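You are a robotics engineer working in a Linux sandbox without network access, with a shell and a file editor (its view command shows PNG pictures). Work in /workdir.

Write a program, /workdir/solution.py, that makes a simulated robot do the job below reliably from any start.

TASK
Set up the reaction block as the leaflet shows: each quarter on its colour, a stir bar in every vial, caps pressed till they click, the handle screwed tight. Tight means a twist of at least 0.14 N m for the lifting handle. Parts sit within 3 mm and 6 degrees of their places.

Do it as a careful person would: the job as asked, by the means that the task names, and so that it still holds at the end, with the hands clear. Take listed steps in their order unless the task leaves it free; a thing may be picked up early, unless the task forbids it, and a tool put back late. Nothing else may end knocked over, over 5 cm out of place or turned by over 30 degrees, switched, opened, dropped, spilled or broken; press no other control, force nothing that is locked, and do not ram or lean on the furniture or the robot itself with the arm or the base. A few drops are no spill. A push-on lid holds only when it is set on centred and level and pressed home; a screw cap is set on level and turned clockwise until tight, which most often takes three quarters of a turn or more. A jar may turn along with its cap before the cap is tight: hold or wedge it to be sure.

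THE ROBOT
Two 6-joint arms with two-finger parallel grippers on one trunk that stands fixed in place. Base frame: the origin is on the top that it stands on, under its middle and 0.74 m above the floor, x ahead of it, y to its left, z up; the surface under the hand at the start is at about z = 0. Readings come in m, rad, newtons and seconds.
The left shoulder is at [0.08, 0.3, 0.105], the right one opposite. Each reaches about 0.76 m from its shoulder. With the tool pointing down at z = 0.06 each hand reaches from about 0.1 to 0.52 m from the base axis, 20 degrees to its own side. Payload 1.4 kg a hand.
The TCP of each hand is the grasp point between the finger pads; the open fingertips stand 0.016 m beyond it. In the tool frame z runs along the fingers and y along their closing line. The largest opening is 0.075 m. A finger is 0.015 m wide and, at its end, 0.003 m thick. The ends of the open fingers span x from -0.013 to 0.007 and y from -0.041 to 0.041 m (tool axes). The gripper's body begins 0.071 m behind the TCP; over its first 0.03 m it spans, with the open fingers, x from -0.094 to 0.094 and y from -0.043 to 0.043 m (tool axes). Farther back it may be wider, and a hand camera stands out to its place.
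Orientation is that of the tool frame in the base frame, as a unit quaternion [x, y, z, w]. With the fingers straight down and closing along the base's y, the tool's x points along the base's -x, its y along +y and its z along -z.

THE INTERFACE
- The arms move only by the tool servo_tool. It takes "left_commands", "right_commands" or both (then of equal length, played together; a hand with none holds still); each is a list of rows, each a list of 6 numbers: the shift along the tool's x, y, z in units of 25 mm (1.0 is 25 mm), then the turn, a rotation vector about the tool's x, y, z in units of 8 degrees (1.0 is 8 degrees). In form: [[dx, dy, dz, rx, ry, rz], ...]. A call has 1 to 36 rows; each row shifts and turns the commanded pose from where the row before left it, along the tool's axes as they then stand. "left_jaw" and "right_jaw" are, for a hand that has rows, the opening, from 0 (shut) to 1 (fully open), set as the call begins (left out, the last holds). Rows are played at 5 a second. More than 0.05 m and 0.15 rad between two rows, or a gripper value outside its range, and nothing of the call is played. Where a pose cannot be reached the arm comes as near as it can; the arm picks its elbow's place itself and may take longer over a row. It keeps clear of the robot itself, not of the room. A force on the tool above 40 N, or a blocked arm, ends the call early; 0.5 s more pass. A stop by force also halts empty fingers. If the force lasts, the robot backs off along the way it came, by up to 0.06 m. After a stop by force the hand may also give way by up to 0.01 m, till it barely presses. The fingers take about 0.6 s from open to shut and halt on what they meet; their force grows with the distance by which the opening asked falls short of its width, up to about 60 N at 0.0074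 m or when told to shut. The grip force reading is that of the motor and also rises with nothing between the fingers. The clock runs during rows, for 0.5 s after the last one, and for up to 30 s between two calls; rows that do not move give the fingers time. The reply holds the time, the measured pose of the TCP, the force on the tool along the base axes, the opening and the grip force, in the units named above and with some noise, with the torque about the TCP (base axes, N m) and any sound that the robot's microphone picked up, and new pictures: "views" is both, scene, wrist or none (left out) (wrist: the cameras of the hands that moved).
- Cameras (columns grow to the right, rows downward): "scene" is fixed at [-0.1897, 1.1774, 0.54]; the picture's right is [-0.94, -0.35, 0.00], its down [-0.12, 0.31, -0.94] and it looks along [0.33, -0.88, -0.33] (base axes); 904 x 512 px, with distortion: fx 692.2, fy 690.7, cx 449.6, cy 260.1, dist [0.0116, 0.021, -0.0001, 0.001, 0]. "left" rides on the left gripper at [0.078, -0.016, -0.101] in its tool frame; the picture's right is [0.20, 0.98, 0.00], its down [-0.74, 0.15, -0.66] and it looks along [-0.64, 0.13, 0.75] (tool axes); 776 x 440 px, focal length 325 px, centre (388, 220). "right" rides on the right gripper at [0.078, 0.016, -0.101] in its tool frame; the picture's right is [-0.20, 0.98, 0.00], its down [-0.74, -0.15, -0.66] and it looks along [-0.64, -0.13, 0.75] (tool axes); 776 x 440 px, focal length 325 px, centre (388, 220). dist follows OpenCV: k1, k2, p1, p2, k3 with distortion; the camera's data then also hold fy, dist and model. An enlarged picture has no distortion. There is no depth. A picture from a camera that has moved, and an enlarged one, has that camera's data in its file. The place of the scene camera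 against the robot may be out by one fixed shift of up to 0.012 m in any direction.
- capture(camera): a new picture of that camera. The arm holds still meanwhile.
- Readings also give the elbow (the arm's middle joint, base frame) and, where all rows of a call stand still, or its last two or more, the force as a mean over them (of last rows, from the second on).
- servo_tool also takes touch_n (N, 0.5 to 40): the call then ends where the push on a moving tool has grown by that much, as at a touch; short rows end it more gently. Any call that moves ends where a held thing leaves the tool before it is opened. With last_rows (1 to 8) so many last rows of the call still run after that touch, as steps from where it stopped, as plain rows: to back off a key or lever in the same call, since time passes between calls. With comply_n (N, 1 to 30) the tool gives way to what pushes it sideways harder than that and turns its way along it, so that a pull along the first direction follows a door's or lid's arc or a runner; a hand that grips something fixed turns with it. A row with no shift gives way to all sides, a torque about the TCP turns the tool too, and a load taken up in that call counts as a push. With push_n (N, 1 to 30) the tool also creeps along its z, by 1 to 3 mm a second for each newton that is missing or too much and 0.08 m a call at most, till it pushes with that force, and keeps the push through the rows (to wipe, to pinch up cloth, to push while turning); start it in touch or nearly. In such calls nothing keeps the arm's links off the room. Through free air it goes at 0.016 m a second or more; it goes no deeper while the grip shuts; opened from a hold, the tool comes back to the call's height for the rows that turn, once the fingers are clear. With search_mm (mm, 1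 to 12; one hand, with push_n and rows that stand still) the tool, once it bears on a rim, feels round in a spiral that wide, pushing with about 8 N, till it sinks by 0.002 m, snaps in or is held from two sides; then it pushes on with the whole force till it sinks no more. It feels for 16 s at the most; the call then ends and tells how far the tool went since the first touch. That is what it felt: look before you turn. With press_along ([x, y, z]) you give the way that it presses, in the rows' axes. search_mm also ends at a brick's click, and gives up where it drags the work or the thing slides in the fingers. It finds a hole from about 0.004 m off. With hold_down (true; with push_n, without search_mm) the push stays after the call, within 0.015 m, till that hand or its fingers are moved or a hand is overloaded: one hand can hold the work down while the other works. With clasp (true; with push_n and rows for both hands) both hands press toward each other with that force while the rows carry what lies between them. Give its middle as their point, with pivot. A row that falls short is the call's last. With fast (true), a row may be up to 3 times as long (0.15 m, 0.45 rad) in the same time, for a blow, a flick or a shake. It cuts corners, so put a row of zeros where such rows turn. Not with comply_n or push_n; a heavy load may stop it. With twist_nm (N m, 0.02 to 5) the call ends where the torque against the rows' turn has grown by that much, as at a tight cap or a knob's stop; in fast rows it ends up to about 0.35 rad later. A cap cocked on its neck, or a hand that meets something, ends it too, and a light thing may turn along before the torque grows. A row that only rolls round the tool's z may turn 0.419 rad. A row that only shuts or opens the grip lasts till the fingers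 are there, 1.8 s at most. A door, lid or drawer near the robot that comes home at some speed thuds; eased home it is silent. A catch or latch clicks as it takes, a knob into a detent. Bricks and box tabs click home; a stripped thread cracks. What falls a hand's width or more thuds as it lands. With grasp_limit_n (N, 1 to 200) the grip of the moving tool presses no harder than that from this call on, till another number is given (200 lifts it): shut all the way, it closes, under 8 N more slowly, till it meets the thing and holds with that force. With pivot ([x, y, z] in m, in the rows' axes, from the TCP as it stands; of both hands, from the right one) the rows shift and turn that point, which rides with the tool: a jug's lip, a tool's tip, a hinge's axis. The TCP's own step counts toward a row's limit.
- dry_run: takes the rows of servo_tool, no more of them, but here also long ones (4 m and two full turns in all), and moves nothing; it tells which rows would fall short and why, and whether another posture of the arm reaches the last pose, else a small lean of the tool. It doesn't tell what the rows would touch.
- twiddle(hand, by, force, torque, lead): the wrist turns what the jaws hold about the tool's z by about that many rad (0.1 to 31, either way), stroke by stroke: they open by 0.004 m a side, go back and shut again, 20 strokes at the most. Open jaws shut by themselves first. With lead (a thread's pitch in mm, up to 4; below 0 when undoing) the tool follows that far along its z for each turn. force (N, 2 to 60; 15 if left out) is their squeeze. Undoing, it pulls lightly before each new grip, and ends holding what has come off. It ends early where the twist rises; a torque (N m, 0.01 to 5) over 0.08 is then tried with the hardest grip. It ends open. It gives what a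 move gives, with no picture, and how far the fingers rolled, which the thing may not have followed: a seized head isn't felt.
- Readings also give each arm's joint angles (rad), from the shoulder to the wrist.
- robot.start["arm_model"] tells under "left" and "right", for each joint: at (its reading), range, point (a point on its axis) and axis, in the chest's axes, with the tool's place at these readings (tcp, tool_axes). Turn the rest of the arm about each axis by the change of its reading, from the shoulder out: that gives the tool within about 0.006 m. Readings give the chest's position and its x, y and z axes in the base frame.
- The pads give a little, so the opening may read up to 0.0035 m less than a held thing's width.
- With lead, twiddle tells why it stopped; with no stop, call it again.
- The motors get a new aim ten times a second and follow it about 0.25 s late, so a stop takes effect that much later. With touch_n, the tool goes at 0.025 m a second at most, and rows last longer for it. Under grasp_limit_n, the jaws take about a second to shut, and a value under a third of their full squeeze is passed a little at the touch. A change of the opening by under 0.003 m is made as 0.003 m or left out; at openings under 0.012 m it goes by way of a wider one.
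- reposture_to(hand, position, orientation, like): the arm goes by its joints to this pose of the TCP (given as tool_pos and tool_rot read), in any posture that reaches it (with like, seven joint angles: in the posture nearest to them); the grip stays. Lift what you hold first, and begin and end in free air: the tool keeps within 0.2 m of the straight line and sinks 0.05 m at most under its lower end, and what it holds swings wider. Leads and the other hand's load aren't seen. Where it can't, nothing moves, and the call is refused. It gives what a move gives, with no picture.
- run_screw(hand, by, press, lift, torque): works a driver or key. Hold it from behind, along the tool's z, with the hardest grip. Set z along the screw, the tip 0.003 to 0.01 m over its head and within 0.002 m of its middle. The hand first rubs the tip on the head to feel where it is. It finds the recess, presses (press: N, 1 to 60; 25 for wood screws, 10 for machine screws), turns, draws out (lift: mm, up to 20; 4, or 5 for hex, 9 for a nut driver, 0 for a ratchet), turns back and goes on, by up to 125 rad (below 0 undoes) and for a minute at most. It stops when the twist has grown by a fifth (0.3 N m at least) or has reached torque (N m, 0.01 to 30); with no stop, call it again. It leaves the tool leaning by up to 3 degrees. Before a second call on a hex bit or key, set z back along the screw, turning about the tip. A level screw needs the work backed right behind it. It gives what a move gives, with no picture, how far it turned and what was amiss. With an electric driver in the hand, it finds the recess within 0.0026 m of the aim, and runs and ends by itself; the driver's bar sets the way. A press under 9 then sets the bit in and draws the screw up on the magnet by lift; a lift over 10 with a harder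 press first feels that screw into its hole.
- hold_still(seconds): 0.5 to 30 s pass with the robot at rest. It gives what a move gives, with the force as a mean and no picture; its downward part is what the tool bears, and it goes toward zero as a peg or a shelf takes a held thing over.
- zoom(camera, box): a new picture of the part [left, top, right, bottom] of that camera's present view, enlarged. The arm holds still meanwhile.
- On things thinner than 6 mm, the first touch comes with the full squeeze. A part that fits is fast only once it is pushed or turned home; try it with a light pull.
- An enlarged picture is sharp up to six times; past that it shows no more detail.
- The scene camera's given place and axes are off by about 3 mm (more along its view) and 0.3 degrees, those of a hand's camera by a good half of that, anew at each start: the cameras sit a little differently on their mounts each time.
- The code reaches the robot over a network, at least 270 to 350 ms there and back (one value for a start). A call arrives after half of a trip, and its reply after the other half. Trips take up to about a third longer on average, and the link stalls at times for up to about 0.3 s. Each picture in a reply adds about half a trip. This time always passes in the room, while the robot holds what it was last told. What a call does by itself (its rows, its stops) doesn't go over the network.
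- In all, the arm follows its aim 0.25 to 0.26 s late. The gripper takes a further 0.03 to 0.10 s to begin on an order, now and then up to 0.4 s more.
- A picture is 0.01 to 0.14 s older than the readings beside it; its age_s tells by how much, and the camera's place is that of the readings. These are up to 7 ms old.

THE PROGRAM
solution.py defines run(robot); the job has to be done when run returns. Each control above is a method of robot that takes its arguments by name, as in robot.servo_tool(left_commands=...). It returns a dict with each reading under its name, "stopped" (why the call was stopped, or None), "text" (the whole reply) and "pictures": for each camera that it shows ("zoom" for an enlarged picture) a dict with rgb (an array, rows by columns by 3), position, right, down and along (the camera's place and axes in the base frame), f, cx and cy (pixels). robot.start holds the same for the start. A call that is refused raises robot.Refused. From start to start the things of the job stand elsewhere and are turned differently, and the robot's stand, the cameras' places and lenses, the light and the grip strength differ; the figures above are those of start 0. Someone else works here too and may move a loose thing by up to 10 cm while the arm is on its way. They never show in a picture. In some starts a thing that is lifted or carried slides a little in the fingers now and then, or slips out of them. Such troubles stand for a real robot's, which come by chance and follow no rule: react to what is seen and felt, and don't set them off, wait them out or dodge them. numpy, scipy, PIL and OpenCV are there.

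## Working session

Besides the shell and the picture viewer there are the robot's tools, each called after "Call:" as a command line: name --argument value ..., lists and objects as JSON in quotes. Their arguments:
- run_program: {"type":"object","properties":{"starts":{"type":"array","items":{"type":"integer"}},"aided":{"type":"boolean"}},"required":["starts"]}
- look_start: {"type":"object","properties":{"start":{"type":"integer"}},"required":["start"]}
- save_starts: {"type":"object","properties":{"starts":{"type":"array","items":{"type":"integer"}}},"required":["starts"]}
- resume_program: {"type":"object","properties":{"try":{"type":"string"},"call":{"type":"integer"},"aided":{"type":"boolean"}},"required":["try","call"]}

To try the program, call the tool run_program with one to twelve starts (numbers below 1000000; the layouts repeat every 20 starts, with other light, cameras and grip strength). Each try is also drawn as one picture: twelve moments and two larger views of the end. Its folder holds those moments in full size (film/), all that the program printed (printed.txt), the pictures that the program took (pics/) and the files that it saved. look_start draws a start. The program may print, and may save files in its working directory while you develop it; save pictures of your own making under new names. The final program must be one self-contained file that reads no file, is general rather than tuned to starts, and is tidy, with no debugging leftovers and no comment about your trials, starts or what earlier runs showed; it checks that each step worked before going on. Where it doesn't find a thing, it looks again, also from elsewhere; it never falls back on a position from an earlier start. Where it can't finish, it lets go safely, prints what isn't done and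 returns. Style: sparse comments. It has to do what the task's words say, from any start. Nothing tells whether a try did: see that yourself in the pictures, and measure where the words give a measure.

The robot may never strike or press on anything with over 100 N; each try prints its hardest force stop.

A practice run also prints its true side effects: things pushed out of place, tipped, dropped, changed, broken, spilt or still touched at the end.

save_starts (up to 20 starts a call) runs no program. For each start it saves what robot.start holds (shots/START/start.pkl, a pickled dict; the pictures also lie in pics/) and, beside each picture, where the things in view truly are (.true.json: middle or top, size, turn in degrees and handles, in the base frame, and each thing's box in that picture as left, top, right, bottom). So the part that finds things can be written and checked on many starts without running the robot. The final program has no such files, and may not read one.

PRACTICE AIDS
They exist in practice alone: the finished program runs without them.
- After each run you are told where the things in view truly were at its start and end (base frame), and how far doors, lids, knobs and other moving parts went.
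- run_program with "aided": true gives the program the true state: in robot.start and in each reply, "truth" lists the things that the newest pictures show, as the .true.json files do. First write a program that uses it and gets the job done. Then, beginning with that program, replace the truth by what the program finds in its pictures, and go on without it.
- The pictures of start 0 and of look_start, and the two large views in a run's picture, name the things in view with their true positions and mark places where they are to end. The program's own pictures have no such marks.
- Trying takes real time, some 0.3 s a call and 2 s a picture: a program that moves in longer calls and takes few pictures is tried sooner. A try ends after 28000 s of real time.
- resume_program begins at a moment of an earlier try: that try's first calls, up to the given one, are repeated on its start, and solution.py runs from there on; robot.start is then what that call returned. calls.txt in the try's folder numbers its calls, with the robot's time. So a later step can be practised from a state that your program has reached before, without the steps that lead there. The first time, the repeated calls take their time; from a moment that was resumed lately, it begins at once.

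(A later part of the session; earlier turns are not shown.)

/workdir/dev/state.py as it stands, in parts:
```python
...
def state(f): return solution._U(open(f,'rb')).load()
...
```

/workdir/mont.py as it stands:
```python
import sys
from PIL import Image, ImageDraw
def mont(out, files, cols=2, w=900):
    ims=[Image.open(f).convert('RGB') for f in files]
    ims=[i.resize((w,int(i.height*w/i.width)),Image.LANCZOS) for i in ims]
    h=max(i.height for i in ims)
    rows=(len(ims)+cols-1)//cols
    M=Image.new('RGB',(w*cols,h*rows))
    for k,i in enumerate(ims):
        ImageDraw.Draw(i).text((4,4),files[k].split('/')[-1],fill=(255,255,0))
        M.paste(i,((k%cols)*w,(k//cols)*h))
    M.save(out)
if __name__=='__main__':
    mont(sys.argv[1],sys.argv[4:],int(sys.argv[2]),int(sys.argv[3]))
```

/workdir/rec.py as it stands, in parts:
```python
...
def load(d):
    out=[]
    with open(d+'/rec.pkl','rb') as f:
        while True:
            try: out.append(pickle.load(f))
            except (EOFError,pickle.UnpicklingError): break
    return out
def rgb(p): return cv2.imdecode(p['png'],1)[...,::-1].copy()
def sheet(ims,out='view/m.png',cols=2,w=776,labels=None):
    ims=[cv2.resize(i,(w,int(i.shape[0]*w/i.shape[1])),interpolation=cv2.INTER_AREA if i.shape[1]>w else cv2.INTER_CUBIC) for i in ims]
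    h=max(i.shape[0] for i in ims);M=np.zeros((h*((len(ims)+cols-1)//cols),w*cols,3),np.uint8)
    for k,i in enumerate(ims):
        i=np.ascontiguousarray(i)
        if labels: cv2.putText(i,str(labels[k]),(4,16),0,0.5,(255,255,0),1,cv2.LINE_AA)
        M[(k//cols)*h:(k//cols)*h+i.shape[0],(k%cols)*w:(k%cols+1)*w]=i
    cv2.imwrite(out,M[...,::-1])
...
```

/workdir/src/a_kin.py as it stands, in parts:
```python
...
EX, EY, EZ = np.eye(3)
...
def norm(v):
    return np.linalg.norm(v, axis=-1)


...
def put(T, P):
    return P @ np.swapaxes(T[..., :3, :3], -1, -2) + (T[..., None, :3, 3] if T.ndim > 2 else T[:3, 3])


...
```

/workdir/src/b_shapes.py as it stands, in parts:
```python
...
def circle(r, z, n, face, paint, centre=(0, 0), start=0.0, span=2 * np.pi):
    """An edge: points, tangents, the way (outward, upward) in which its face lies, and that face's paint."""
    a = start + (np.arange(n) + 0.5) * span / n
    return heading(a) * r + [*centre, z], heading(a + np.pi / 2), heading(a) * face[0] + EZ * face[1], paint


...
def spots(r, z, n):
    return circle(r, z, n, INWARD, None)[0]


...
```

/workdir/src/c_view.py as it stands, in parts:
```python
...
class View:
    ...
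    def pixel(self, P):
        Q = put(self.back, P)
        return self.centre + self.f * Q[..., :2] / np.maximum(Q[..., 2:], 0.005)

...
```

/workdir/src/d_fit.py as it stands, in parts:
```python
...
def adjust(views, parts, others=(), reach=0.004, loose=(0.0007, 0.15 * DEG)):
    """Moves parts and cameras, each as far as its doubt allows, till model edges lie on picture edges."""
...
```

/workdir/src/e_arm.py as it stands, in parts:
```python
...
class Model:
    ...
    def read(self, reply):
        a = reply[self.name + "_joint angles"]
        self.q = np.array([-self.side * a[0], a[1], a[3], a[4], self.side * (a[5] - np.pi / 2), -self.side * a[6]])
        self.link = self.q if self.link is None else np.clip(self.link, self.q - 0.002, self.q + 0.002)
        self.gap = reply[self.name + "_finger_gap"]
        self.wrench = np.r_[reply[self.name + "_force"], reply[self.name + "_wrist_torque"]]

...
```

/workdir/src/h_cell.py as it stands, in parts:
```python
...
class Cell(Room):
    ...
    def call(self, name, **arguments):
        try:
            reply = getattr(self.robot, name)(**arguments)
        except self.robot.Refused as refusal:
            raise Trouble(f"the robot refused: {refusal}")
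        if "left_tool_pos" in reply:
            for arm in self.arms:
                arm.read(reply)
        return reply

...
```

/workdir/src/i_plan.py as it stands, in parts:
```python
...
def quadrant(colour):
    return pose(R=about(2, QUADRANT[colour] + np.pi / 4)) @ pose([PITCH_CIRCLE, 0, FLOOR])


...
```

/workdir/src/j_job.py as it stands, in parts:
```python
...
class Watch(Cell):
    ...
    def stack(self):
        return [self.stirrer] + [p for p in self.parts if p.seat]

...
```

```bash
cd /workdir && for s in 3 5 9; do echo == $s; grep -v -E "cal |register|line up|stroke |^\[[0-9]+ [0-9]+ cpu[0-9]+\] (Stirrer|Leaflet|Ring|Quarter|Handle|Vial|Cap|Probe|Bar) " runs/012_start$s/log.txt | sed -E 's/cpu[0-9]+//; s/(False|True) \[.*//; s/ +/ /g' | cut -c1-150; done
```

```text
== 3
[54 134 ] PLAN Quarter red 0.5954 left [389.685 258.498 21.543] tilt 15.0 [241.888 67.668 73.95 ]
[57 157 ] inspect Quarter 0.8765 111 [ 0.667 0.594 0.978 -4.829 2.203 -0.537] TR [ 4.3 -4. 0.5] tilt 0/1
[59 159 ] inspect Quarter 0.9127 208 [-0.36 -0.077 -0.644 2.509 2.222 1.377] TR [ 4.6 -3.9 1.2] tilt 0/1
[63 165 ] at grasp [ 1.168 -0.327 0.468] [ 1.246 -0.003 0.731] [ 0.2 0.1 -0.3 0.01 -0.01 0. ]
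[64 166 ] gap 0.0135 0.0144
[75 181 ] sink 0.004 [0.603 0.169 4.616] [ 2.1 -1. 0.8 0.11 0.05 -0.08]
[76 182 ] sink 0 [ 0.232 0.154 -0.168] [ 1.8 0.5 2.9 0.06 0.12 -0.04]
[80 186 ] verify [0.26 0.643 0.235] [0.066 0.185] 0.9524 ([0.249, 0.062, 0.089], 0)
[80 186 ] PLAN Handle black 0.2028 left [310.987 281.828 40.921] tilt 22.5 [213.976 91.606 108.197]
[82 190 ] inspect Handle 0.6571 87 [ 0.304 1.353 0.559 -14.666 24.89 0.05 ] TR [nan nan nan] tilt -1/2
[84 192 ] inspect Handle 0.7351 174 [-0.351 -0.512 0.521 2.25 -1.005 -0.026] TR [nan nan nan] tilt -1/2
[90 200 ] at grasp [0.528 0.335 1.727] [-0.044 0.317 1.146] [-1.6 0.8 -0.2 0. 0.02 0.01]
[91 201 ] gap 0.027 0.0265
[97 211 ] sink 0.004 [0.451 0.326 4.696] [ 1.7 -2.7 1.3 0.06 0.05 -0.06]
[97 211 ] strokes [ 45. -110.] [214.426 91.932 112.894]
[138 416 ] STOPPED stopped in row 24 (left hand): the torque grew by the amount asked; the commanded pose is now the measured one
[139 417 ] tighten 0.1778 [-0.1 -1.4 1.6 0.04 -0.01 0.14]
[140 418 ] tighten 0.0 [-0.6 -1.1 1.3 0.01 -0.06 0.18]
[144 422 ] verify [-0.047 -0.347 -0.825] [ 1.123 -93.115] 0.6695 None
[144 422 ] PLAN Vial label 1.0263 left [ 298.729 -138.634 43.594] tilt 22.5 [242.449 68.189 79.606]
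[146 428 ] inspect Vial 0.046 120 [ 1.266 0.197 -0.22 5.632 -22.63 -0.191] TR [ 7.7 0.6 -6.4] tilt 0/1
[146 428 ] inspect Vial 0.6186 122 [ 6.752 8.116 -3.486 -5.966 2.886 0.335] TR [ 1.4 -7.7 -3.1] tilt 0/0
[148 431 ] inspect Vial 0.6501 244 [-0.034 -0.339 -1.18 2.747 0.672 -0.204] TR [ 1.4 -7.2 -1.9] tilt 0/0
[153 438 ] at grasp [-2.263 2.3 -2.727] [-2.263 2.3 -2.727] [-1.8 5.5 -0.7 0.06 0.05 -0.08]
[155 440 ] TROUBLE the grip failed
[155 440 ] PLAN Vial label 1.1405 right [ 305.557 -130.758 38.927] tilt 37.5 [242.449 68.189 79.606]
[158 452 ] inspect Vial 0.7947 109 [-7.285 -8.643 1.105 -2.558 2.112 0.09 ] TR [ 8.7 1.3 -3. ] tilt 0/0
[160 454 ] inspect Vial 0.7557 220 [-0.566 0.167 0.41 -2.621 5.607 -0.053] TR [ 9.1 1.1 -3.4] tilt 0/1
[162 458 ] at grasp [0.283 0.603 0.865] [0.283 0.603 0.865] [-1.3 2.4 3.7 -0.06 0.06 -0.08]
[163 460 ] gap 0.0262 0.026
[180 481 ] sink 0.0205 [ 0.568 2.657 29.995] [ 5.3 4.3 6.3 -0.11 0.06 -0.02]
[181 484 ] sink 0.0205 [-1.018 0.651 29.846] [1.7 1. 2.7 0.01 0.01 0. ]
[183 488 ] TROUBLE a part did not go in
[198 503 ] sink 0.0205 [ 1.358 2.403 30.236] [ 3.5 3. 5.4 -0.09 0.01 0.06]
[199 506 ] sink 0.0205 [-0.09 1.292 30.589] [3.8 2.6 4.5 0.02 0. 0. ]
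[201 510 ] TROUBLE a part did not go in
[213 522 ] sink 0.0205 [ 1.355 1.31 30.376] [ 3. 3.9 5.9 -0.15 0.05 -0.02]
[214 524 ] sink 0.0205 [ 0.296 -1.388 30.031] [2.9 3.5 3.4 0.03 0.04 0.01]
[216 528 ] TROUBLE a part did not go in
[224 536 ] sink 0.0205 [ 0.988 -0.148 27.317] [ 5.5 5.9 5.4 -0.09 0.04 -0.02]
[225 539 ] sink 0.0205 [-1.201 -3.061 19.93 ] [3.4 2.5 0.4 0.03 0.01 0.03]
[226 541 ] sink 0.0 [ 0.7 -1.934 1.381] [ 3.6 5. 4. -0.09 0. -0.01]
[230 545 ] verify [ 2.351 -4.706 1.87 ] [ 1.074 119.793] 0.7676 ([0.243, 0.067, 0.108], 0)
[230 545 ] PLAN Bar label 0.3348 left [232.344 -77.67 19.273] tilt 15.0 [244.943 62.566 149.76 ]
[233 557 ] inspect Bar 0.5278 33 [ 3.262 -0.508 -2.257 -2.274 0.081 -20.58 ] TR [ 0.4 -0.8 1. ] tilt 0/0
[235 560 ] inspect Bar 0.6776 68 [ 1.908 -0.017 -2.82 -16.927 0.587 -7.822] TR [-1.5 -0.8 3.8] tilt 0/1
[239 566 ] at grasp [-0.508 3.554 -1.75 ] [-0.667 1.742 -1.025] [-1.5 4.3 0.3 0.03 0.02 0. ]
[240 568 ] gap 0.017 0.018
[254 585 ] bar over [ 0.227 0.571 -1.717]
[258 590 ] bar 0.0 31.2587 [447.709 147.409] 1010.2 ([0.245, 0.063, 0.084], 0)
[258 590 ] PLAN Cap orange 0.2774 left [345.686 -68.71 8.922] tilt 15.0 [245.681 61.284 133.725]
[260 594 ] inspect Cap 0.9174 48 [ 2.767 -1.212 0.272 -0.232 11.799 -1.534] TR [-1.5 -3.1 2.8] tilt 0/1
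[262 596 ] inspect Cap 0.9477 96 [-0.438 0.065 -0.761 1.303 1.085 -0.038] TR [-1.1 -3.1 3.6] tilt 0/1
[268 604 ] at grasp [-0.318 2.283 -1.099] [ 0.504 -0.006 -0.044] [ 1.4 -2.2 1.7 0.08 0.03 -0.02]
[269 606 ] gap 0.0323 0.0338
[276 616 ] sink 0.0085 [-0.189 -0.072 9.463] [ 0.9 -4.6 2.4 0.08 0.03 0.04]
[277 616 ] press 2 [-0.044 0.556 8.974] [ 0.13 0.121 -0.025] [-1.7 2.2 -2. -0.03 -0.03 -0.04] 0.032 
[278 618 ] press 4 [-0.472 0.573 7.123] [ 0.408 0.393 -0.069] [ 0.7 -1.1 3.4 0.03 0.02 0.01] 0.032 
[279 619 ] press 7 [-0.921 1.053 5.833] [ 0.438 0.416 -0.081] [ 1.8 -3.4 9. 0.12 0.15 -0.02] 0.0323 
[280 620 ] press 10 [-0.812 0.962 4.962] [ 0.243 0.208 -0.094] [ 1.8 -2.1 11.8 0.13 0.17 0.01] 0.0323 
[281 621 ] press 13 [0.157 0.81 3.935] [-0.34 -0.459 0.057] [ 0.9 -1.4 13.4 0.17 0.11 -0.02] 0.032 
[282 622 ] press 16 [0.257 1.06 2.955] [-0.063 -0.569 0.089] [-0.1 1.5 12.8 0.18 0.11 -0.08] 0.032 
[286 627 ] verify [ 2.324 -1.726 -2.662] [ 1.354 -169.857] 0.49 ([0.246, 0.062, 0.14], 27)
[293 638 ] press 2 [ 1.296 -0.999 10.136] [-0.623 -0.44 0.067] [-2.7 3.9 -1. -0.05 -0.01 0.02] 0.0005 
[294 639 ] press 4 [ 0.813 -0.759 9.738] [-0.249 -0.037 0.057] [-1.9 1.1 0.9 0.02 -0.02 0. ] 0.0005 
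[295 641 ] press 7 [ 0.66 -1.47 9.759] [-0.274 -0.17 -0.082] [ 0.7 0.2 6. 0.01 0.06 -0.04] 0.0005 
[296 642 ] press 10 [ 0.454 -1.154 9.171] [-0.074 -0.074 -0.094] [-1.2 2.2 7.5 -0.03 0.03 0.01] 0.0005 
[297 643 ] press 13 [-0.127 -0.562 8.798] [0.061 0.062 0.018] [ 0. -0.3 12.2 0.01 0.07 -0.03] 0.0005 
[298 644 ] press 16 [-0.287 -0.793 8.223] [ 0.126 0.169 -0.015] [ 0.1 -1.4 15. -0.01 0.05 -0.04] 0.0005 
[299 645 ] press 20 [-0.205 -0.275 7.852] [ 0.135 0.151 -0.044] [ 1.3 -2. 19.7 0.06 0.1 0.02] 0.0005 
[300 647 ] press 24 [-0.957 1.113 6.062] [0.466 0.373 0.087] [ 0.5 -1.2 21.8 0.05 0.09 0.02] 0.0005 
[301 648 ] press 28 [-0.588 0.632 3.295] [0.354 0.287 0.087] [ 0.2 -2.5 25.6 0.02 0.19 -0.01] 0.0005 
[302 649 ] press 32 [-0.623 0.678 1.787] [0.4 0.322 0.087] [ 1.4 -2.7 31.3 0.06 0.14 -0.01] 0.0005 
[305 653 ] verify [ 1.541 1.338 -2.264] [ 2.408 -169.804] 0.0778 ([0.281, -0.037, 0.03], 106)
[305 653 ] PLAN Probe orange 0.1876 left [309.316 209.116 56.649] tilt 22.5 [227.531 41.166 79.672]
[307 656 ] inspect Probe 0.566 75 [ 1.141 -0.548 0.614 -9.283 7.318 0.541] TR [ 3.2 -0. -1.3] tilt 2/3
[309 658 ] inspect Probe 0.5839 154 [-1.359 0.016 0.194 0.175 14.624 0.116] TR [ 3.8 -0. -1.5] tilt 2/3
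[313 664 ] at grasp [-0.777 0.83 -1.632] [0.655 0.37 0.048] [-1. 1.8 -4.3 0.03 0.01 -0.03]
[314 666 ] gap 0.012 0.013
[328 685 ] sink 0.0205 [-0.57 0.505 28.189] [ 0.1 -2.4 5.9 0.16 0.13 0.01]
[329 687 ] sink 0.0205 [-2.157 0.268 27.754] [ 1.2 -2.1 5.2 0.03 0.05 -0.02]
[331 690 ] TROUBLE a part did not go in
[336 696 ] sink 0.0205 [-0.067 -0.918 29.06 ] [ 0.9 -0.8 6.4 0.17 0.14 0.04]
[337 698 ] sink 0.0205 [-0.534 -0.232 29.055] [ 3.4 -1.7 4.2 0.02 0.01 -0.1 ]
[339 701 ] TROUBLE a part did not go in
[354 716 ] sink 0.0205 [-0.785 2.261 27.641] [ 1.7 -2.2 5.1 0.12 0.08 0.05]
[355 718 ] sink 0.0205 [-1.312 2.82 27.442] [ 1.6 -2.1 3.4 -0.02 -0.01 -0.04]
[357 721 ] TROUBLE a part did not go in
[363 725 ] follow holder 0.4444 0.3019 [ 5.311 1.246 0. -0.533 -9.007 -167.085]
[363 725 ] TROUBLE the holder was not where it had been
[374 735 ] follow holder 0.4444 0.2749 [ 9.503 -2.103 0. -0.692 -9.001 -202.421]
[374 735 ] TROUBLE the holder was not where it had been
[385 748 ] sink 0.0205 [ 0.556 -1.596 27.831] [ 2.4 -1. 6.7 0.15 0.11 -0.07]
[386 750 ] sink 0.0205 [ 1.649 -1.073 26.254] [ 2.5 -3.4 3.2 -0.05 0. -0.05]
[388 755 ] sink 0.0 [ 1.01 -0.525 -1.227] [ 1.5 -3.4 2.3 0.04 -0.02 -0.06]
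[392 759 ] verify [ 0.6 -0.601 -0.534] [ 2.488 -59.849] 0.7601 ([0.228, 0.039, 0.127], 3)
[394 765 ] DONE
== 5
[53 136 ] PLAN Quarter red 0.7372 left [446.867 224.012 17.214] tilt 22.5 [384.435 1.742 69.347]
[56 159 ] inspect Quarter 0.8156 96 [-2.081 0.415 -0.381 2.048 8.082 -1.484] TR [ -2.4 -10.4 6.3] tilt 0/1
[58 161 ] inspect Quarter 0.9044 196 [-0.609 0.213 0.248 1.927 1.787 0.276] TR [ -1.8 -10.6 6.1] tilt 0/1
[62 167 ] at grasp [0.242 0.426 0.611] [0.242 0.426 0.611] [ 0.4 -0.2 2.7 0.01 0.04 -0.02]
[63 168 ] gap 0.0137 0.0141
[77 187 ] sink 0.004 [0.099 0.841 6.472] [ 2.8 -3.6 0. 0.03 0.11 -0.02]
[78 189 ] sink 0 [-1.121 0.588 0.066] [ 4. -4.7 0.1 0. 0.13 -0.01]
[82 193 ] verify [-0.702 -0.476 0.408] [ 0.23 -0.173] 0.9352 ([0.379, -0.011, 0.089], 0)
[82 193 ] PLAN Handle black 0.3139 left [365.979 245.534 39.177] tilt 30.0 [358.166 27.29 103.73 ]
[84 197 ] inspect Handle 0.6737 70 [-0.293 0.79 -0.724 -0.256 14.174 0.007] TR [nan nan nan] tilt -1/2
[86 199 ] inspect Handle 0.6832 154 [-0.119 -0.374 1.339 3.789 -5.771 -0.007] TR [nan nan nan] tilt -1/2
[91 206 ] at grasp [ 0.711 -1.424 0.534] [0.697 0.205 0.89 ] [ 4.4 -2.2 0.1 -0.07 0.03 0.03]
[92 207 ] gap 0.0269 0.0265
[105 223 ] sink 0.004 [1.45 0.317 4.23 ] [ 2.1 -4.2 2. 0.08 -0.11 0.02]
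[105 223 ] strokes [ 25. -105.] [359.616 27.607 107.96 ]
[150 425 ] STOPPED stopped in row 7 (left hand): the torque grew by the amount asked; the commanded pose is now the measured one
[151 426 ] tighten 0.3107 [-0.1 -1. 0.4 0.1 0.02 0.23]
[152 427 ] tighten 0.0182 [-0.5 0.5 -1. -0.01 0.03 0.18]
[156 431 ] verify [ 0.744 0.097 -0.167] [ 1.267 -6.029] 0.5347 None
[156 431 ] PLAN Vial label 1.3875 right [ 352.786 -268.089 37.605] tilt 22.5 [383.464 2.04 75.301]
[159 441 ] inspect Vial 0.7117 110 [ 0.404 -0.477 3.969 1.481 6.616 -0.045] TR [-12.4 -6.4 -4.6] tilt 0/0
[161 444 ] inspect Vial 0.631 217 [ 1.768 0.216 -0.329 8.225 -10.131 0.011] TR [-13.8 -6.3 -4.2] tilt 0/1
[164 449 ] at grasp [ 0.449 -0.414 0.495] [ 0.449 -0.414 0.495] [ 0.8 -1.9 2.9 -0.08 0.09 0.08]
[165 451 ] gap 0.0265 0.026
[177 467 ] sink 0.0205 [ 0.588 1.702 20.712] [ 5.9 2.5 2. -0.03 0.02 0. ]
[178 468 ] sink 0.0 [0.463 2.509 3.36 ] [-2. -2.9 2.6 -0.05 0.01 -0.06]
[182 473 ] verify [0.587 1.742 6.802] [ 1.084 -79.636] 0.8099 ([0.374, -0.006, 0.108], 0)
[182 473 ] PLAN Bar label 1.3073 left [ 294.666 -129.08 17.742] tilt 22.5 [385.772 3.159 150.351]
[185 484 ] inspect Bar 0.6389 33 [ 3.649 -0.128 -2.719 -4.053 -0.066 6.551] TR [-13.3 -5.8 3. ] tilt 0/1
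[187 487 ] inspect Bar 0.6834 65 [ 1.021 0.028 -0.118 -19.406 -2.724 127.887] TR [-14.3 -5.8 3.1] tilt 0/2
[192 494 ] at grasp [-1.121 -0.866 3.011] [-0.36 -0.195 1.598] [-1.4 1.6 1.2 0.01 -0.02 0.04]
[193 496 ] gap 0.0172 0.018
[211 517 ] bar over [ 0.082 0.361 -0.461]
[215 524 ] bar 0.0 26.5535 [455.542 179.844] 1322.2 ([0.373, -0.007, 0.084], 0)
[215 524 ] PLAN Cap orange 1.6758 left [ 257.444 -194.673 9.784] tilt 30.0 [380.011 2.539 134.172]
[217 529 ] inspect Cap 0.441 47 [ 0.527 -0.315 2.828 -179.85 -298.559 -7.511] TR [100.8 100.9 -0.3] tilt 0/19
[217 529 ] inspect Cap 0.4679 47 [ 0.84 -0.573 2.501 -184.904 -304.951 16.103] TR [1.005e+02 1.012e+02 1.000e-01] tilt 0/20
[219 532 ] inspect Cap 0.4122 91 [ 1.892 -2.098 -2.13 -31.766 -32.571 2.636] TR [ 98.8 103.1 2.3] tilt 0/22
[219 532 ] inspect Cap 0.4308 91 [ 1.966 -2.411 -2.249 -35.802 -34.534 4.274] TR [ 98.8 103.4 2.4] tilt 0/22
[220 532 ] seek [(array([ 0.256, -0.191, 0.013]), np.float64(1.1648749351646535), np.float64(0.4634146341463415)), (array([ 0.353, -0.089, 0.014]), np
[222 537 ] seek [(array([ 0.26 , -0.198, 0.012]), np.float64(1.6042790257894177), np.float64(0.8292845512289145))]
[222 537 ] TROUBLE a part was not where it had been
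[222 537 ] PLAN Cap orange 1.6339 left [ 260.035 -197.539 11.812] tilt 22.5 [380.011 2.539 134.172]
[224 541 ] inspect Cap 0.9124 48 [-2.318 0.687 0.247 45.096 75.618 -0.033] TR [-13.2 -2.9 -0.1] tilt 0/2
[226 544 ] inspect Cap 0.9116 96 [ 0.131 0.546 0.102 1.495 -6.152 0.012] TR [-13.3 -3.4 -0.2] tilt 0/1
[230 550 ] at grasp [0.802 0.763 2.066] [-0.062 -1.479 1.896] [ 4.8 -12.3 1.4 0.08 -0.04 0.04]
[231 552 ] gap 0.0324 0.0338
[246 572 ] sink 0.0085 [-0.692 0.793 5.334] [-1.2 -0.6 1.9 0.02 0.03 0.01]
[247 573 ] press 2 [-0.897 0.7 4.002] [0.266 0.622 0.167] [ 1. -0.6 2. 0.02 0.07 -0.02] 0.0324 
[248 574 ] press 4 [-0.471 0.707 2.15 ] [ 0.195 0.357 -0.047] [ 1.3 -0.8 6.6 0.01 -0.06 0. ] 0.0324 
[249 576 ] press 7 [-0.209 0.735 1.193] [ 0.059 0.096 -0.016] [ 2.2 -2. 10.4 -0.03 -0.06 -0.03] 0.0324 
[250 577 ] press 10 [-0.886 0.802 0.139] [-0.132 -0.203 -0.182] [ 0.1 0.5 10.5 -0.08 -0.14 -0.01] 0.0324 
[251 578 ] press 13 [-2.722 1.888 -5.352] [ 0.489 0.312 -0.23 ] [-2.1 1.7 11.2 -0.08 -0.12 -0.07] 0.0324 
[255 583 ] verify [-2.95 1.078 1.526] [ 2.685 30.12 ] 0.0152 ([0.358, 0.006, 0.122], 88)
[259 592 ] STOPPED stopped in row 4 (left hand): the held thing left the tool; the commanded pose is now the measured one
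[262 597 ] press 2 [ 3.205 -3.975 10.568] [-1.063 -1.321 -0.278] [-2. 1.5 -2.2 -0.05 -0.05 -0.05] 0.0 
[263 598 ] press 4 [ 3.179 -3.516 9.601] [-0.6 -0.846 -0.148] [-1. 0.6 1.1 0.05 -0.01 -0.04] 0.0 
[264 600 ] press 7 [ 2.375 -2.798 8.87 ] [-0.184 -0.378 -0.149] [ 1. -1.8 5.2 0.08 0.01 -0.03] 0.0 
[265 601 ] press 10 [ 1.131 -1.689 7.259] [ 0.27 0.132 -0.149] [ 2.1 -4.5 7.5 0.12 0. 0.01] 0.0 
[266 602 ] press 13 [ 2.097 -3.736 3.225] [-0.18 0.274 -0.002] [ 7.5 -8. 10.3 0.28 0.08 0. ] 0.0 
[267 604 ] press 16 [ 2.797 -4.602 0.877] [-0.748 -0.289 -0.032] [ 3.8 -5.6 11.4 0.31 0.15 -0.02] 0.0 
[268 606 ] press 20 [ 1.413 -3.272 -1.57 ] [-0.391 0.052 -0.103] [ 6.4 -10.1 15.9 0.43 0.25 0.04] 0.0 
[269 607 ] press 24 [ 1.456 -2.389 -2.776] [-0.635 -0.079 0.184] [ 7.9 -11.6 20.2 0.45 0.25 0.06] 0.0 
[270 609 ] press 28 [ 1.157 -2.086 -2.81 ] [-0.834 -0.274 0.303] [ 8.2 -12.2 21.5 0.56 0.34 0.06] 0.0 
[271 612 ] STOPPED stopped in row 5 (left hand): the arm was blocked (hand on something outside); the commanded pose is now the measured one
[271 612 ] press 32 [ 16.464 -19.033 7.487] [-5.15 -3.901 0.315] [ 1.6 -1.6 2.4 -0.02 0. 0.04] 0.0 False 0.0
[274 614 ] verify [-2.875 1.794 1.611] [ 3.125 30.131] 0.1076 ([0.357, 0.006, 0.122], 90)
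[274 614 ] PLAN Probe orange 0.4611 left [368.141 173.983 52.339] tilt 30.0 [368.573 -24.192 75.666]
[275 619 ] TROUBLE the arm fell short
[275 619 ] PLAN Probe orange 0.4611 left [368.141 173.983 52.339] tilt 30.0 [368.573 -24.192 75.666]
[277 621 ] inspect Probe 0.7408 62 [-0.656 0.987 0.266 10.329 15.519 -0.261] TR [-5.3 -7.5 3.4] tilt 2/1
[283 629 ] at grasp [1.232 1.845 3.129] [0.834 1.247 0.033] [ 2.7 0.1 1.8 0.05 0.03 -0.01]
[284 631 ] gap 0.0117 0.013
[301 653 ] sink 0.0205 [ 0.57 -0.326 20.438] [ 3.7 -2.9 2.5 0.03 0.08 0.02]
[302 655 ] sink 0.0 [ 0.972 0.342 -0.891] [ 3. -4.6 3.5 0.05 0.01 0.03]
[306 659 ] verify [ 0.793 0.147 -0.596] [ 1.816 -59.979] 0.8149 ([0.355, -0.032, 0.127], 3)
[308 666 ] DONE
== 9
[53 134 ] PLAN Quarter red 0.6293 left [462.323 294.047 18.83 ] tilt 15.0 [380.947 86.385 68.976]
[56 156 ] inspect Quarter 0.9487 96 [-0.652 -0.915 -1.484 4.922 3.228 -1.686] TR [-10.9 10.3 5.7] tilt 0/1
[58 159 ] inspect Quarter 0.9519 193 [ 0.19 -0.04 0.047 -0.252 -0.096 0.562] TR [-11.1 10.3 5.6] tilt 0/1
[60 163 ] at grasp [ 0.193 -0.054 0.216] [ 0.193 -0.054 0.216] [-0.1 0. 1.9 0.09 0.08 0.06]
[61 164 ] gap 0.014 0.0144
[74 182 ] sink 0.004 [0.513 0.353 5.464] [ 3.4 -2.4 0.2 0.12 0.06 -0.03]
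[75 183 ] sink 0 [-0.991 -0.524 -0.114] [ 4.8 -2.1 0.9 0.09 0.03 -0.02]
[79 188 ] verify [-0.876 -0.22 0.262] [ 0.227 -0.034] 0.9512 ([0.379, 0.089, 0.089], 0)
[79 188 ] PLAN Handle black 0.2191 left [363.87 316.513 39.188] tilt 22.5 [355.78 113.167 103.245]
[81 191 ] inspect Handle 0.7781 69 [ 0.645 0.114 -0.724 -15.683 7.418 0.064] TR [nan nan nan] tilt -1/1
[83 193 ] inspect Handle 0.7796 156 [ 0.39 -0.216 1.197 5.355 -3.446 0.002] TR [nan nan nan] tilt -1/1
[87 199 ] at grasp [0.136 0.087 1.607] [-0.431 -0.343 1.024] [ 0.5 0.2 1.7 -0.01 0.01 -0.09]
[88 201 ] gap 0.027 0.0265
[103 220 ] sink 0.004 [2.956 0.009 4.785] [ 3.6 -0.8 1.4 -0.02 -0.05 -0.05]
[103 220 ] strokes [ 30. -100.] [358.736 113.175 108.03 ]
[148 433 ] STOPPED stopped in row 9 (left hand): the torque grew by the amount asked; the commanded pose is now the measured one
[149 434 ] tighten 0.3347 [ 1.1 -2.4 0.8 0.08 0.09 0.17]
[150 435 ] tighten 0.2193 [-0.7 0.1 -0.6 0.07 -0.04 0.24]
[154 439 ] verify [ 0.026 0.082 -0.146] [ 1.683 -1.63 ] 0.6025 None
[154 439 ] PLAN Vial label 1.5781 right [484.318 -56.27 33.925] tilt 45.0 [379.956 86.822 74.927]
[157 450 ] inspect Vial 0.4822 111 [ -2.887 -3.265 0.632 -10.021 -9.642 0.255] TR [ 2.9 13.2 2.4] tilt 0/1
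[159 452 ] inspect Vial 0.4606 206 [ 0.506 0.627 -0.374 4.938 -10.112 0.078] TR [ 2.7 12.8 2.8] tilt 0/1
[165 460 ] at grasp [-0.892 0.036 1.23 ] [ 0.797 -0.854 0.584] [-1.6 -0.3 -0.1 -0.03 -0.01 0.02]
[166 461 ] gap 0.0256 0.026
[181 482 ] sink 0.0205 [-0.757 -0.065 20.062] [ 7.6 6.9 4.1 -0.06 0.06 -0.07]
[182 484 ] sink 0.0 [-0.736 -0.826 0.405] [ 6.9 5.5 4.1 -0.12 0.07 -0.05]
[186 489 ] verify [-0.029 -5.249 0.914] [ 1.634 100.179] 0.6305 ([0.374, 0.094, 0.108], 0)
[186 489 ] PLAN Bar label 0.4413 left [286.568 -40.987 17.794] tilt 22.5 [381.886 80.295 143.872]
[189 501 ] inspect Bar 0.6111 33 [ 2.392 0.845 -3.669 3.373 -0.183 33.547] TR [-4. 5.1 3.9] tilt 0/0
[191 504 ] inspect Bar 0.677 65 [ 1.462 -0.366 -0.183 -21.182 -2.02 124.932] TR [-5.4 5.5 4.1] tilt 0/1
[197 512 ] at grasp [-0.178 -0.523 -1.314] [ 1.788 -0.423 -0.948] [ 1.1 -2.7 0.2 0.03 -0.02 0.05]
[198 514 ] gap 0.0172 0.018
[211 531 ] bar over [-0.326 -0.259 -0.325]
[215 540 ] bar 0.0 8.719 [408.397 241.008] 1376.9 ([0.375, 0.1, 0.088], 62)
[215 540 ] PLAN Cap orange 1.0955 left [337.889 -5.234 7.902] tilt 15.0 [380.571 88.021 127.333]
[217 548 ] inspect Cap 0.8673 47 [ -1.139 -2.395 0.317 -13.543 9.322 0.196] TR [-3.8 8.5 3.8] tilt 0/1
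[219 550 ] inspect Cap 0.8914 81 [ 0.033 0.105 0.057 -0.199 -0.741 0.017] TR [-3.8 8.4 3.7] tilt 0/1
[225 558 ] at grasp [ 0.604 1.304 -0.73 ] [ 0.55 0.997 -0.368] [-2.3 3.3 -0.9 -0.03 -0.02 0.01]
[226 560 ] gap 0.0322 0.0338
[242 580 ] sink 0.0085 [ 0.004 -1.208 10.48 ] [ 4. -1.8 3.9 -0.01 0.08 -0.04]
[243 581 ] press 2 [ 0.028 -0.164 10.393] [-0.015 -0.008 0.081] [-0.7 0.1 0.6 -0.05 0.01 0.05] 0.0322 
[244 582 ] press 4 [ 0.322 -0.782 10.118] [-0.063 -0.055 0.081] [-4. 3. 1. -0.05 -0.12 -0.01] 0.0322 
[245 583 ] press 7 [ 0.945 0.121 10.075] [ 0.129 -0.203 -0.068] [ 1.1 -1.3 6.6 0.02 -0.07 0.01] 0.0322 
[246 584 ] press 10 [1.562 0.77 8.852] [ 0.405 -0.267 -0.165] [ 2. -1.2 8.7 0.03 -0.08 -0.01] 0.0322 
[247 586 ] press 13 [1.661 0.924 8.843] [ 0.451 -0.296 -0.148] [ 1.5 -1.3 13.9 0.08 -0.19 0.04] 0.0322 
[248 587 ] press 16 [1.743 1.517 8.045] [ 0.367 -0.431 -0.065] [ 4.1 -2.6 16.9 0.11 -0.21 -0.03] 0.0322 
[252 591 ] verify [-1.66 -1.547 2.307] [ 2.9 -140.189] 0.76 ([0.373, 0.095, 0.138], 0)
[259 603 ] press 2 [0.24 0.097 5.636] [ 0.007 -0.038 0.119] [-1.7 0.9 0. 0.02 0.02 0.03] 0.0 
[260 604 ] press 4 [ 0.362 -0.71 5.687] [ 0.022 -0.187 0.064] [-3.2 2. -0.1 -0.07 -0.01 -0.04] 0.0 
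[261 605 ] press 7 [0.055 0.224 5.151] [ 0.208 0.018 -0.009] [-2.1 1.5 3.3 -0.01 -0.05 0. ] 0.0 
[262 606 ] press 10 [0.63 0.093 4.362] [ 0.264 -0.022 -0.22 ] [ 3.4 -2.4 12.6 0.03 -0.01 0. ] 0.0 
[263 608 ] press 13 [0.639 0.099 4.388] [ 0.127 0.064 -0.191] [ 1.2 -1. 13.8 0.04 -0.04 0.04] 0.0 
[264 609 ] press 16 [ 0.688 -0.426 2.647] [ 0.002 -0.077 -0.143] [ 3.9 -2.1 16.3 0.07 -0.03 0.01] 0.0 
[265 610 ] press 20 [ 0.652 -0.011 2.633] [-0.572 -0.138 -0.123] [ 1.8 -0.9 20.4 0. -0.11 0. ] 0.0 
[266 612 ] press 24 [-1.042 1.254 0.499] [-0.22 0.336 0.002] [ 0. 0.3 21.3 -0.04 -0.22 0.05] 0.0 
[267 613 ] press 28 [-0.985 1.58 -3.997] [0.139 0.555 0.016] [-2.5 1. 22. -0.14 -0.36 -0.01] 0.0 
[268 615 ] press 32 [-1.053 0.048 -4.25 ] [-0.305 0.004 0.111] [-2.5 0.7 30.2 -0.15 -0.33 -0.1 ] 0.0 
[271 619 ] verify [-0.937 -0.973 1.961] [ 3.091 -140.205] 0.8462 ([0.374, 0.094, 0.137], 0)
[271 619 ] PLAN Probe orange 0.2675 left [364.383 244.809 52.37 ] tilt 22.5 [363.244 61.19 75.157]
[273 623 ] inspect Probe 0.7852 77 [ 0.421 0.233 1.509 -0.859 -0.091 0.027] TR [-11.8 6.9 2.1] tilt 2/1
[277 629 ] at grasp [0.679 0.809 0.882] [ 0.549 0.211 -0.281] [ 0. 0.1 0.3 0.02 0.05 -0.05]
[278 631 ] gap 0.0118 0.013
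[293 652 ] sink 0.0205 [ 1.165 -1.048 20.112] [ 5.5 -5.6 4.1 0.01 0.11 0.05]
[294 655 ] sink 0.0 [ 0.523 -1.019 0.331] [ 1.6 -2.4 2. 0.03 0.05 0.02]
[298 659 ] verify [ 0.357 -0.104 -0.012] [ 0.441 -40.206] 0.7571 ([0.356, 0.069, 0.127], 1)
[300 665 ] DONE
```

```bash
cd /workdir && ls runs/012_start0/shot | tr '\n' ' '; python3 mont.py view/m.png 2 776 runs/012_start0/shot/0160_inspect.jpg runs/012_start0/shot/0182_register.jpg runs/012_start9/shot/0186_register.jpg runs/012_start5/shot/0182_register.jpg
```

```text
0057_inspect.jpg 0059_inspect.jpg 0070_register.jpg 0074_register.jpg 0083_register.jpg 0085_inspect.jpg 0096_register.jpg 0099_register.jpg 0155_register.jpg 0158_inspect.jpg 0160_inspect.jpg 0168_register.jpg 0171_register.jpg 0172_register.jpg 0182_register.jpg 0185_inspect.jpg 0187_inspect.jpg 0196_register.jpg 0201_register.jpg 0203_register.jpg 0205_register.jpg 0206_register.jpg 0214_bar.jpg 0216_inspect.jpg 0218_inspect.jpg 0228_register.jpg 0230_register.jpg 0234_register.jpg 0245_register.jpg 0260_register.jpg 0263_inspect.jpg 0275_register.jpg 0278_register.jpg 0280_register.jpg 0289_register.jpg 
```

View /workdir/view/m.png

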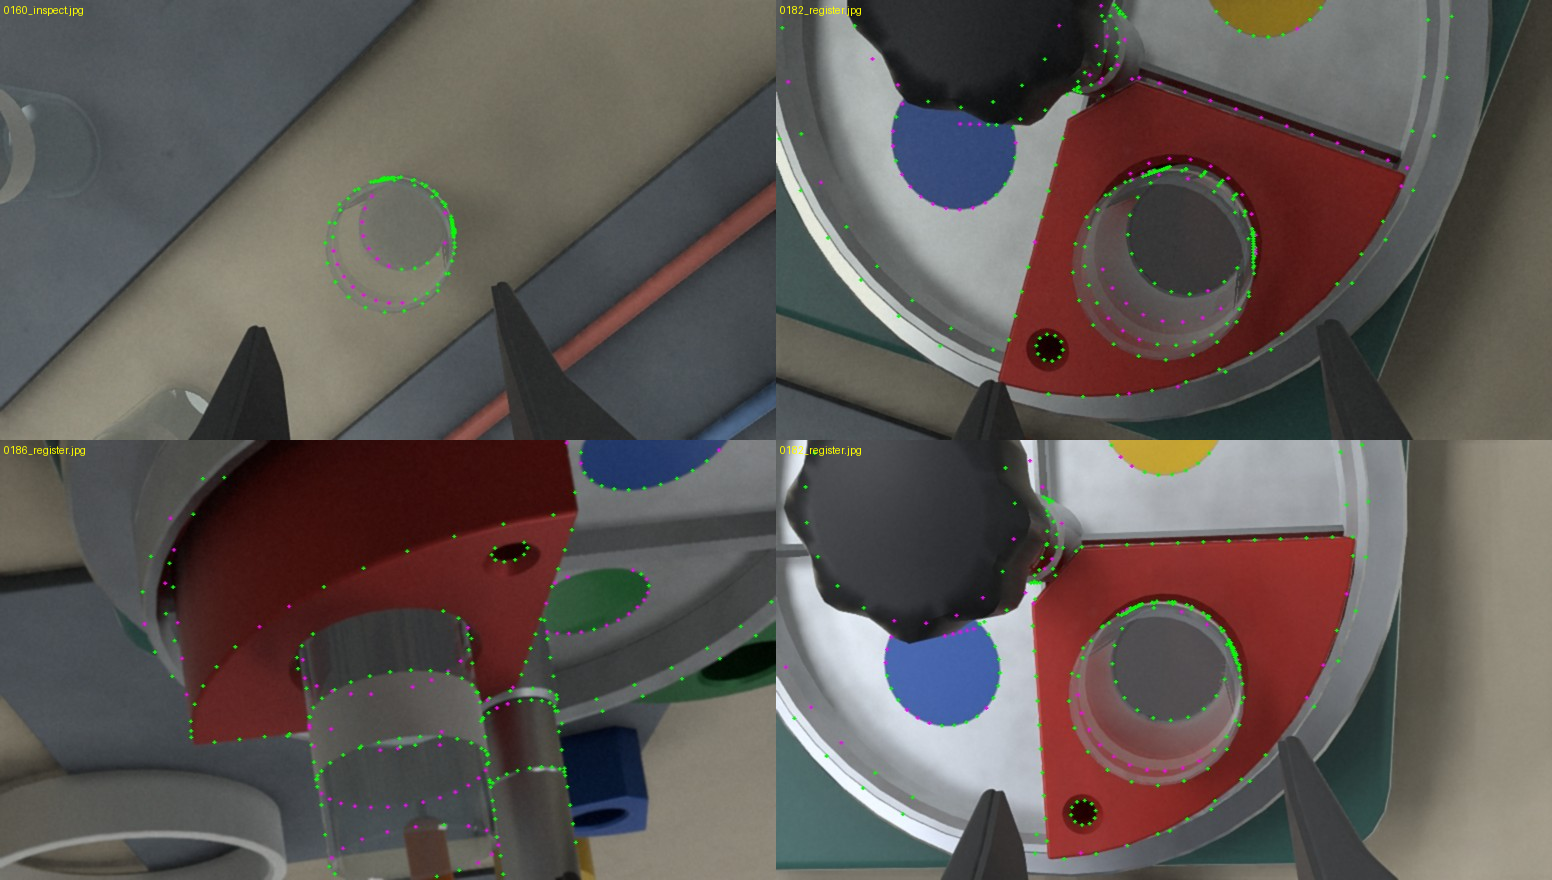

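```bash
cd /workdir && cat dev/state.py dev/common.py; cat dev/vial1.py; cat rec.py; python3 - <<'E'
import json,glob
seen={}
for f in glob.glob('/workdir/shots/*/pics/*.true.json'):
    d=json.load(open(f))
    d=d if isinstance(d,list) else d.get('things',d)
    for t in d:
        seen.setdefault(t['name'],set()).add(tuple(t['size']))
for k,v in seen.items(): print(k,list(v)[:6])
E
```

```text
import sys; sys.path.insert(0,'/workdir'); sys.path.insert(0,'/workdir/dev')
import pickle, solution
from solution import *
def state(f): return solution._U(open(f,'rb')).load()
def light(d):
    import os, rec
    f=d+'/light.pkl'
    if not os.path.exists(f): pickle.dump([r[:4] for r in rec.load(d)],open(f,'wb'))
    return pickle.load(open(f,'rb'))
import sys;sys.path.insert(0,'/workdir')
from devlib import *
from scipy.optimize import least_squares
C=pickle.load(open('/workdir/dev/cal1.pkl','rb'))
def calibrated(st):
    V,T=views(f'/workdir/runs/006_start{st}');arms=[V[0].arm,V[-1].arm]
    for a,p in zip(arms,C[st][0]): a.params=p
    for v in V.values(): v.update()
    t=[t for t in T if 'stirrer' in t['name']][0];c=np.array(t['centre'])+0.022*heading(np.radians(t['yaw']+90));c[2]=0
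    G=C[st][1]@inv(pose(c,about(2,np.radians(t['yaw']+90))))
    return V,T,G
def zooms(V,c,maxd=.4):
    out=[]
    for v in V.values():
        if v.zoom and norm(v.eye-c)<maxd and (abs(v.pixel(c)-v.size/2)<[170,130]).all(): out.append(v)
    return out
def search(sh,T0,vs,yaws=(0,),span=.012,step=.004,reach=.003,doubt=None):
    best=None;res=[]
    for y in yaws:
      for dx in np.arange(-span,span+1e-6,step):
        for dy in np.arange(-span,span+1e-6,step):
            p=Part(sh,shifted(T0@pose(R=about(2,y)),[dx,dy,0]));s=0
            for v in vs:
                t=Trace(v,p)
                if len(t.P): t.search(.002);s+=(t.strength*np.exp(-.5*(t.misfit()[0]/.002)**2)).sum()
            res.append((s,p))
    res.sort(key=lambda a:-a[0])
    for s,p in res[:4]:
        p.doubt=doubts(.005,.02,.1) if doubt is None else doubt
        for v in vs: v.update()
        adjust(vs,[p],reach=reach,loose=(.001,.2*DEG))
        if best is None or p.match*p.points>best[0].match*best[0].points: best=p,[v.cam for v in vs]
    for v,c in zip(vs,best[1]): v.place(c);v.nudge(np.zeros(6))
    adjust(vs,[best[0]],reach=.001,loose=(.001,.2*DEG))
    return best[0]
from data import *
KINDS=[('ring',Ring()),*[(c+' q',Quarter(c)) for c in QUADRANT],('handle',Handle()),('cap',Cap())]
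out={}
for s in map(int,sys.argv[1:]):
    c,truth,G=data(s);c.parts.append(find_leaflet(c.views,c.stirrer))
    places=grid(np.arange(.1,.64,.004),np.arange(-.58,.66,.004),[.004]);places=places[c.distance(places[:,None]+EZ*.01,floor=-1)>.005]
    found=[]
    for nm,sh in KINDS:
        for sc,T in guesses(sh,c.views,c.stirrer,places)[:sh.count]:
            p=Part(sh,T,doubts(.003,sh.lean,sh.spin));vs=sorted([v for v in c.views if v.open_at(v.pixel(put(T,sh.middle)))],key=lambda v:norm(v.eye-T[:3,3]))[:4]
            for v in vs: v.update()
            adjust(vs,[p],loose=(.0012,.25*DEG));found.append((nm,p.T,p.match))
            for v in vs: v.update()
    pickle.dump((c.parts[1].T,found),open(rundir(s)+'/found.pkl','wb'))
    print(s,' '.join('%s %.2f z%.0f t%.0f'%(n[:3],m,T[2,3]*1e3,np.degrees(tilt_of(T))) for n,T,m in found))
import pickle, cv2, numpy as np
def load(d):
    out=[]
    with open(d+'/rec.pkl','rb') as f:
        while True:
            try: out.append(pickle.load(f))
            except (EOFError,pickle.UnpicklingError): break
    return out
def rgb(p): return cv2.imdecode(p['png'],1)[...,::-1].copy()
def sheet(ims,out='view/m.png',cols=2,w=776,labels=None):
    ims=[cv2.resize(i,(w,int(i.shape[0]*w/i.shape[1])),interpolation=cv2.INTER_AREA if i.shape[1]>w else cv2.INTER_CUBIC) for i in ims]
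    h=max(i.shape[0] for i in ims);M=np.zeros((h*((len(ims)+cols-1)//cols),w*cols,3),np.uint8)
    for k,i in enumerate(ims):
        i=np.ascontiguousarray(i)
        if labels: cv2.putText(i,str(labels[k]),(4,16),0,0.5,(255,255,0),1,cv2.LINE_AA)
        M[(k//cols)*h:(k//cols)*h+i.shape[0],(k%cols)*w:(k%cols+1)*w]=i
    cv2.imwrite(out,M[...,::-1])
if __name__=='__main__':
    import sys
    R=load(sys.argv[1]);ims=[];lab=[]
    for a in sys.argv[4:]:
        for n in (range(int(a.split('-')[0]),int(a.split('-')[1])+1) if '-' in a else [int(a)]):
            for c,p in R[n][4].items(): ims.append(rgb(p));lab.append('%d %s'%(n,c))
    sheet(ims,cols=int(sys.argv[2]),w=int(sys.argv[3]),labels=lab)
round stirrer [(0.16, 0.205, 0.118)]
insulating ring [(0.15, 0.15, 0.028)]
red quarter block [(0.059, 0.059, 0.034)]
glass vial [(0.027, 0.026, 0.062)]
short stir bar [(0.018, 0.007, 0.007)]
yellow quarter block [(0.059, 0.059, 0.034)]
green quarter block [(0.059, 0.059, 0.034)]
blue quarter block [(0.059, 0.059, 0.034)]
temperature probe [(0.013, 0.013, 0.1)]
vial cap [(0.034, 0.034, 0.012)]
lifting handle [(0.028, 0.028, 0.074)]
block board [(0.3, 0.26, 0.036)]
vial board [(0.3, 0.26, 0.014)]
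```

```bash
cd /workdir && cat > dev/rv.py <<'E'
from state import *
import rec,glob,functools
solution.log=solution.shot=solution.dump=lambda *a:None
@functools.lru_cache(3)
def R(d): return rec.load(d)
def at(d,n,later=False):
    """job state from the checkpoint before (or after) call n, with the view of call n"""
    fs=sorted(glob.glob(d+'/state/*.pkl'));ks=[int(f[-8:-4]) for f in fs]
    k=min(k for k in ks if k>=n) if later else max(k for k in ks if k<n)
    c=state(fs[ks.index(k)])
    for r in R(d)[max(0,n-25):n+1]:
        if 'left_tool_pos' in r[3]:
            for a in c.arms: a.read(r[3])
    r=R(d)[n];arm=c.arms[r[2]['camera']=='right'];p=dict(next(iter(r[4].values())));p['rgb']=rec.rgb(p)
    return c,arm,View(p,arm),r[3].get('truth')
def draw(v,items,scale=1,im=None):
    im=cv2.resize(v.smooth,None,fx=scale,fy=scale,interpolation=cv2.INTER_CUBIC) if im is None else im
    for P,col in items:
        for uv in (v.pixel(P)+.5)*scale-.5: cv2.circle(im,tuple(np.round(np.clip(uv,-999,9999)*16).astype(int)),16,col,-1,cv2.LINE_AA,4)
    return im
E
cat > dev/v2.py <<'E'
from rv import *
ims=[]
for s,n in ((0,182),(9,186),(7,181),(3,230),(2,141),(5,182)):
    c,arm,v,T=at(f'/workdir/runs/012_start{s}',n,True)
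    vial=[p for p in c.stack() if isinstance(p.shape,Vial)][0];marks=[p for p in c.stack() if p is not vial]
    for r in (.006,.002): adjust([v],marks,(),r,(.005,.02))
    q=vial.seat.below.part;tq=[t for t in T if 'red' in t['name']][0]
    tv=min([t for t in T if 'glass' in t['name']],key=lambda t:norm(np.array(t['centre'])-vial.middle))
    print(s,[round(p.match,2) for p in marks],(q.T[:3,3]-(c.stirrer.T@quadrant('red'))[:3,3])*1e3,tv['centre'],tq['centre'],tv['tilt'],vial.seat.T[:3,3]-c.stirrer.T[:3,3])
    V=vial.seat.T
    it=[(put(V,spots(.013,z,40)),col) for z,col in((0,(0,255,255)),(.039,(0,255,0)),(.049,(255,255,0)),(.062,(255,0,255)))]
    im=draw(v,it,2);u=(v.pixel(put(V,EZ*.05))*2).astype(int);u=np.clip(u,260,np.array(im.shape[1::-1])-260)
    ims.append(im[u[1]-260:u[1]+260,u[0]-260:u[0]+260])
rec.sheet(ims,'/workdir/view/m.png',3,520)
E
cd dev && python3 v2.py
```

```text
0 [np.float64(0.71), np.float64(0.76), np.float64(0.48)] [-0.3103273  -1.84032519  0.12320706] [0.269, -0.004, 0.108] [0.273, -0.009, 0.089] 0 [ 0.02694429 -0.02746291  0.07738509]
9 [np.float64(0.63), np.float64(0.63), np.float64(0.84)] [-0.33154865  0.44450837  0.0437826 ] [0.374, 0.094, 0.108] [0.379, 0.089, 0.089] 0 [ 0.02610753 -0.02623696  0.07726752]
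7 [np.float64(0.69), np.float64(0.55), np.float64(0.69)] [-0.05305272 -0.31298341  0.14611081] [0.355, 0.09, 0.108] [0.359, 0.083, 0.089] 0 [ 0.02181453 -0.03076939  0.07740711]
3 [np.float64(0.83), np.float64(0.62), np.float64(0.72)] [-0.07865648  0.7794297  -0.00168882] [0.243, 0.067, 0.108] [0.248, 0.062, 0.089] 0 [ 0.0288259  -0.02313554  0.07724629]
2 [np.float64(0.81), np.float64(0.78), np.float64(0.83)] [1.06385328 0.35055598 0.49568296] [0.363, 0.096, 0.108] [0.368, 0.09, 0.089] 0 [ 0.02648181 -0.02728656  0.07772431]
5 [np.float64(0.8), np.float64(0.77), np.float64(0.52)] [-0.7396421  -0.22094917  0.12213402] [0.374, -0.006, 0.108] [0.379, -0.011, 0.089] 0 [ 0.02744864 -0.02545727  0.07722164]
```

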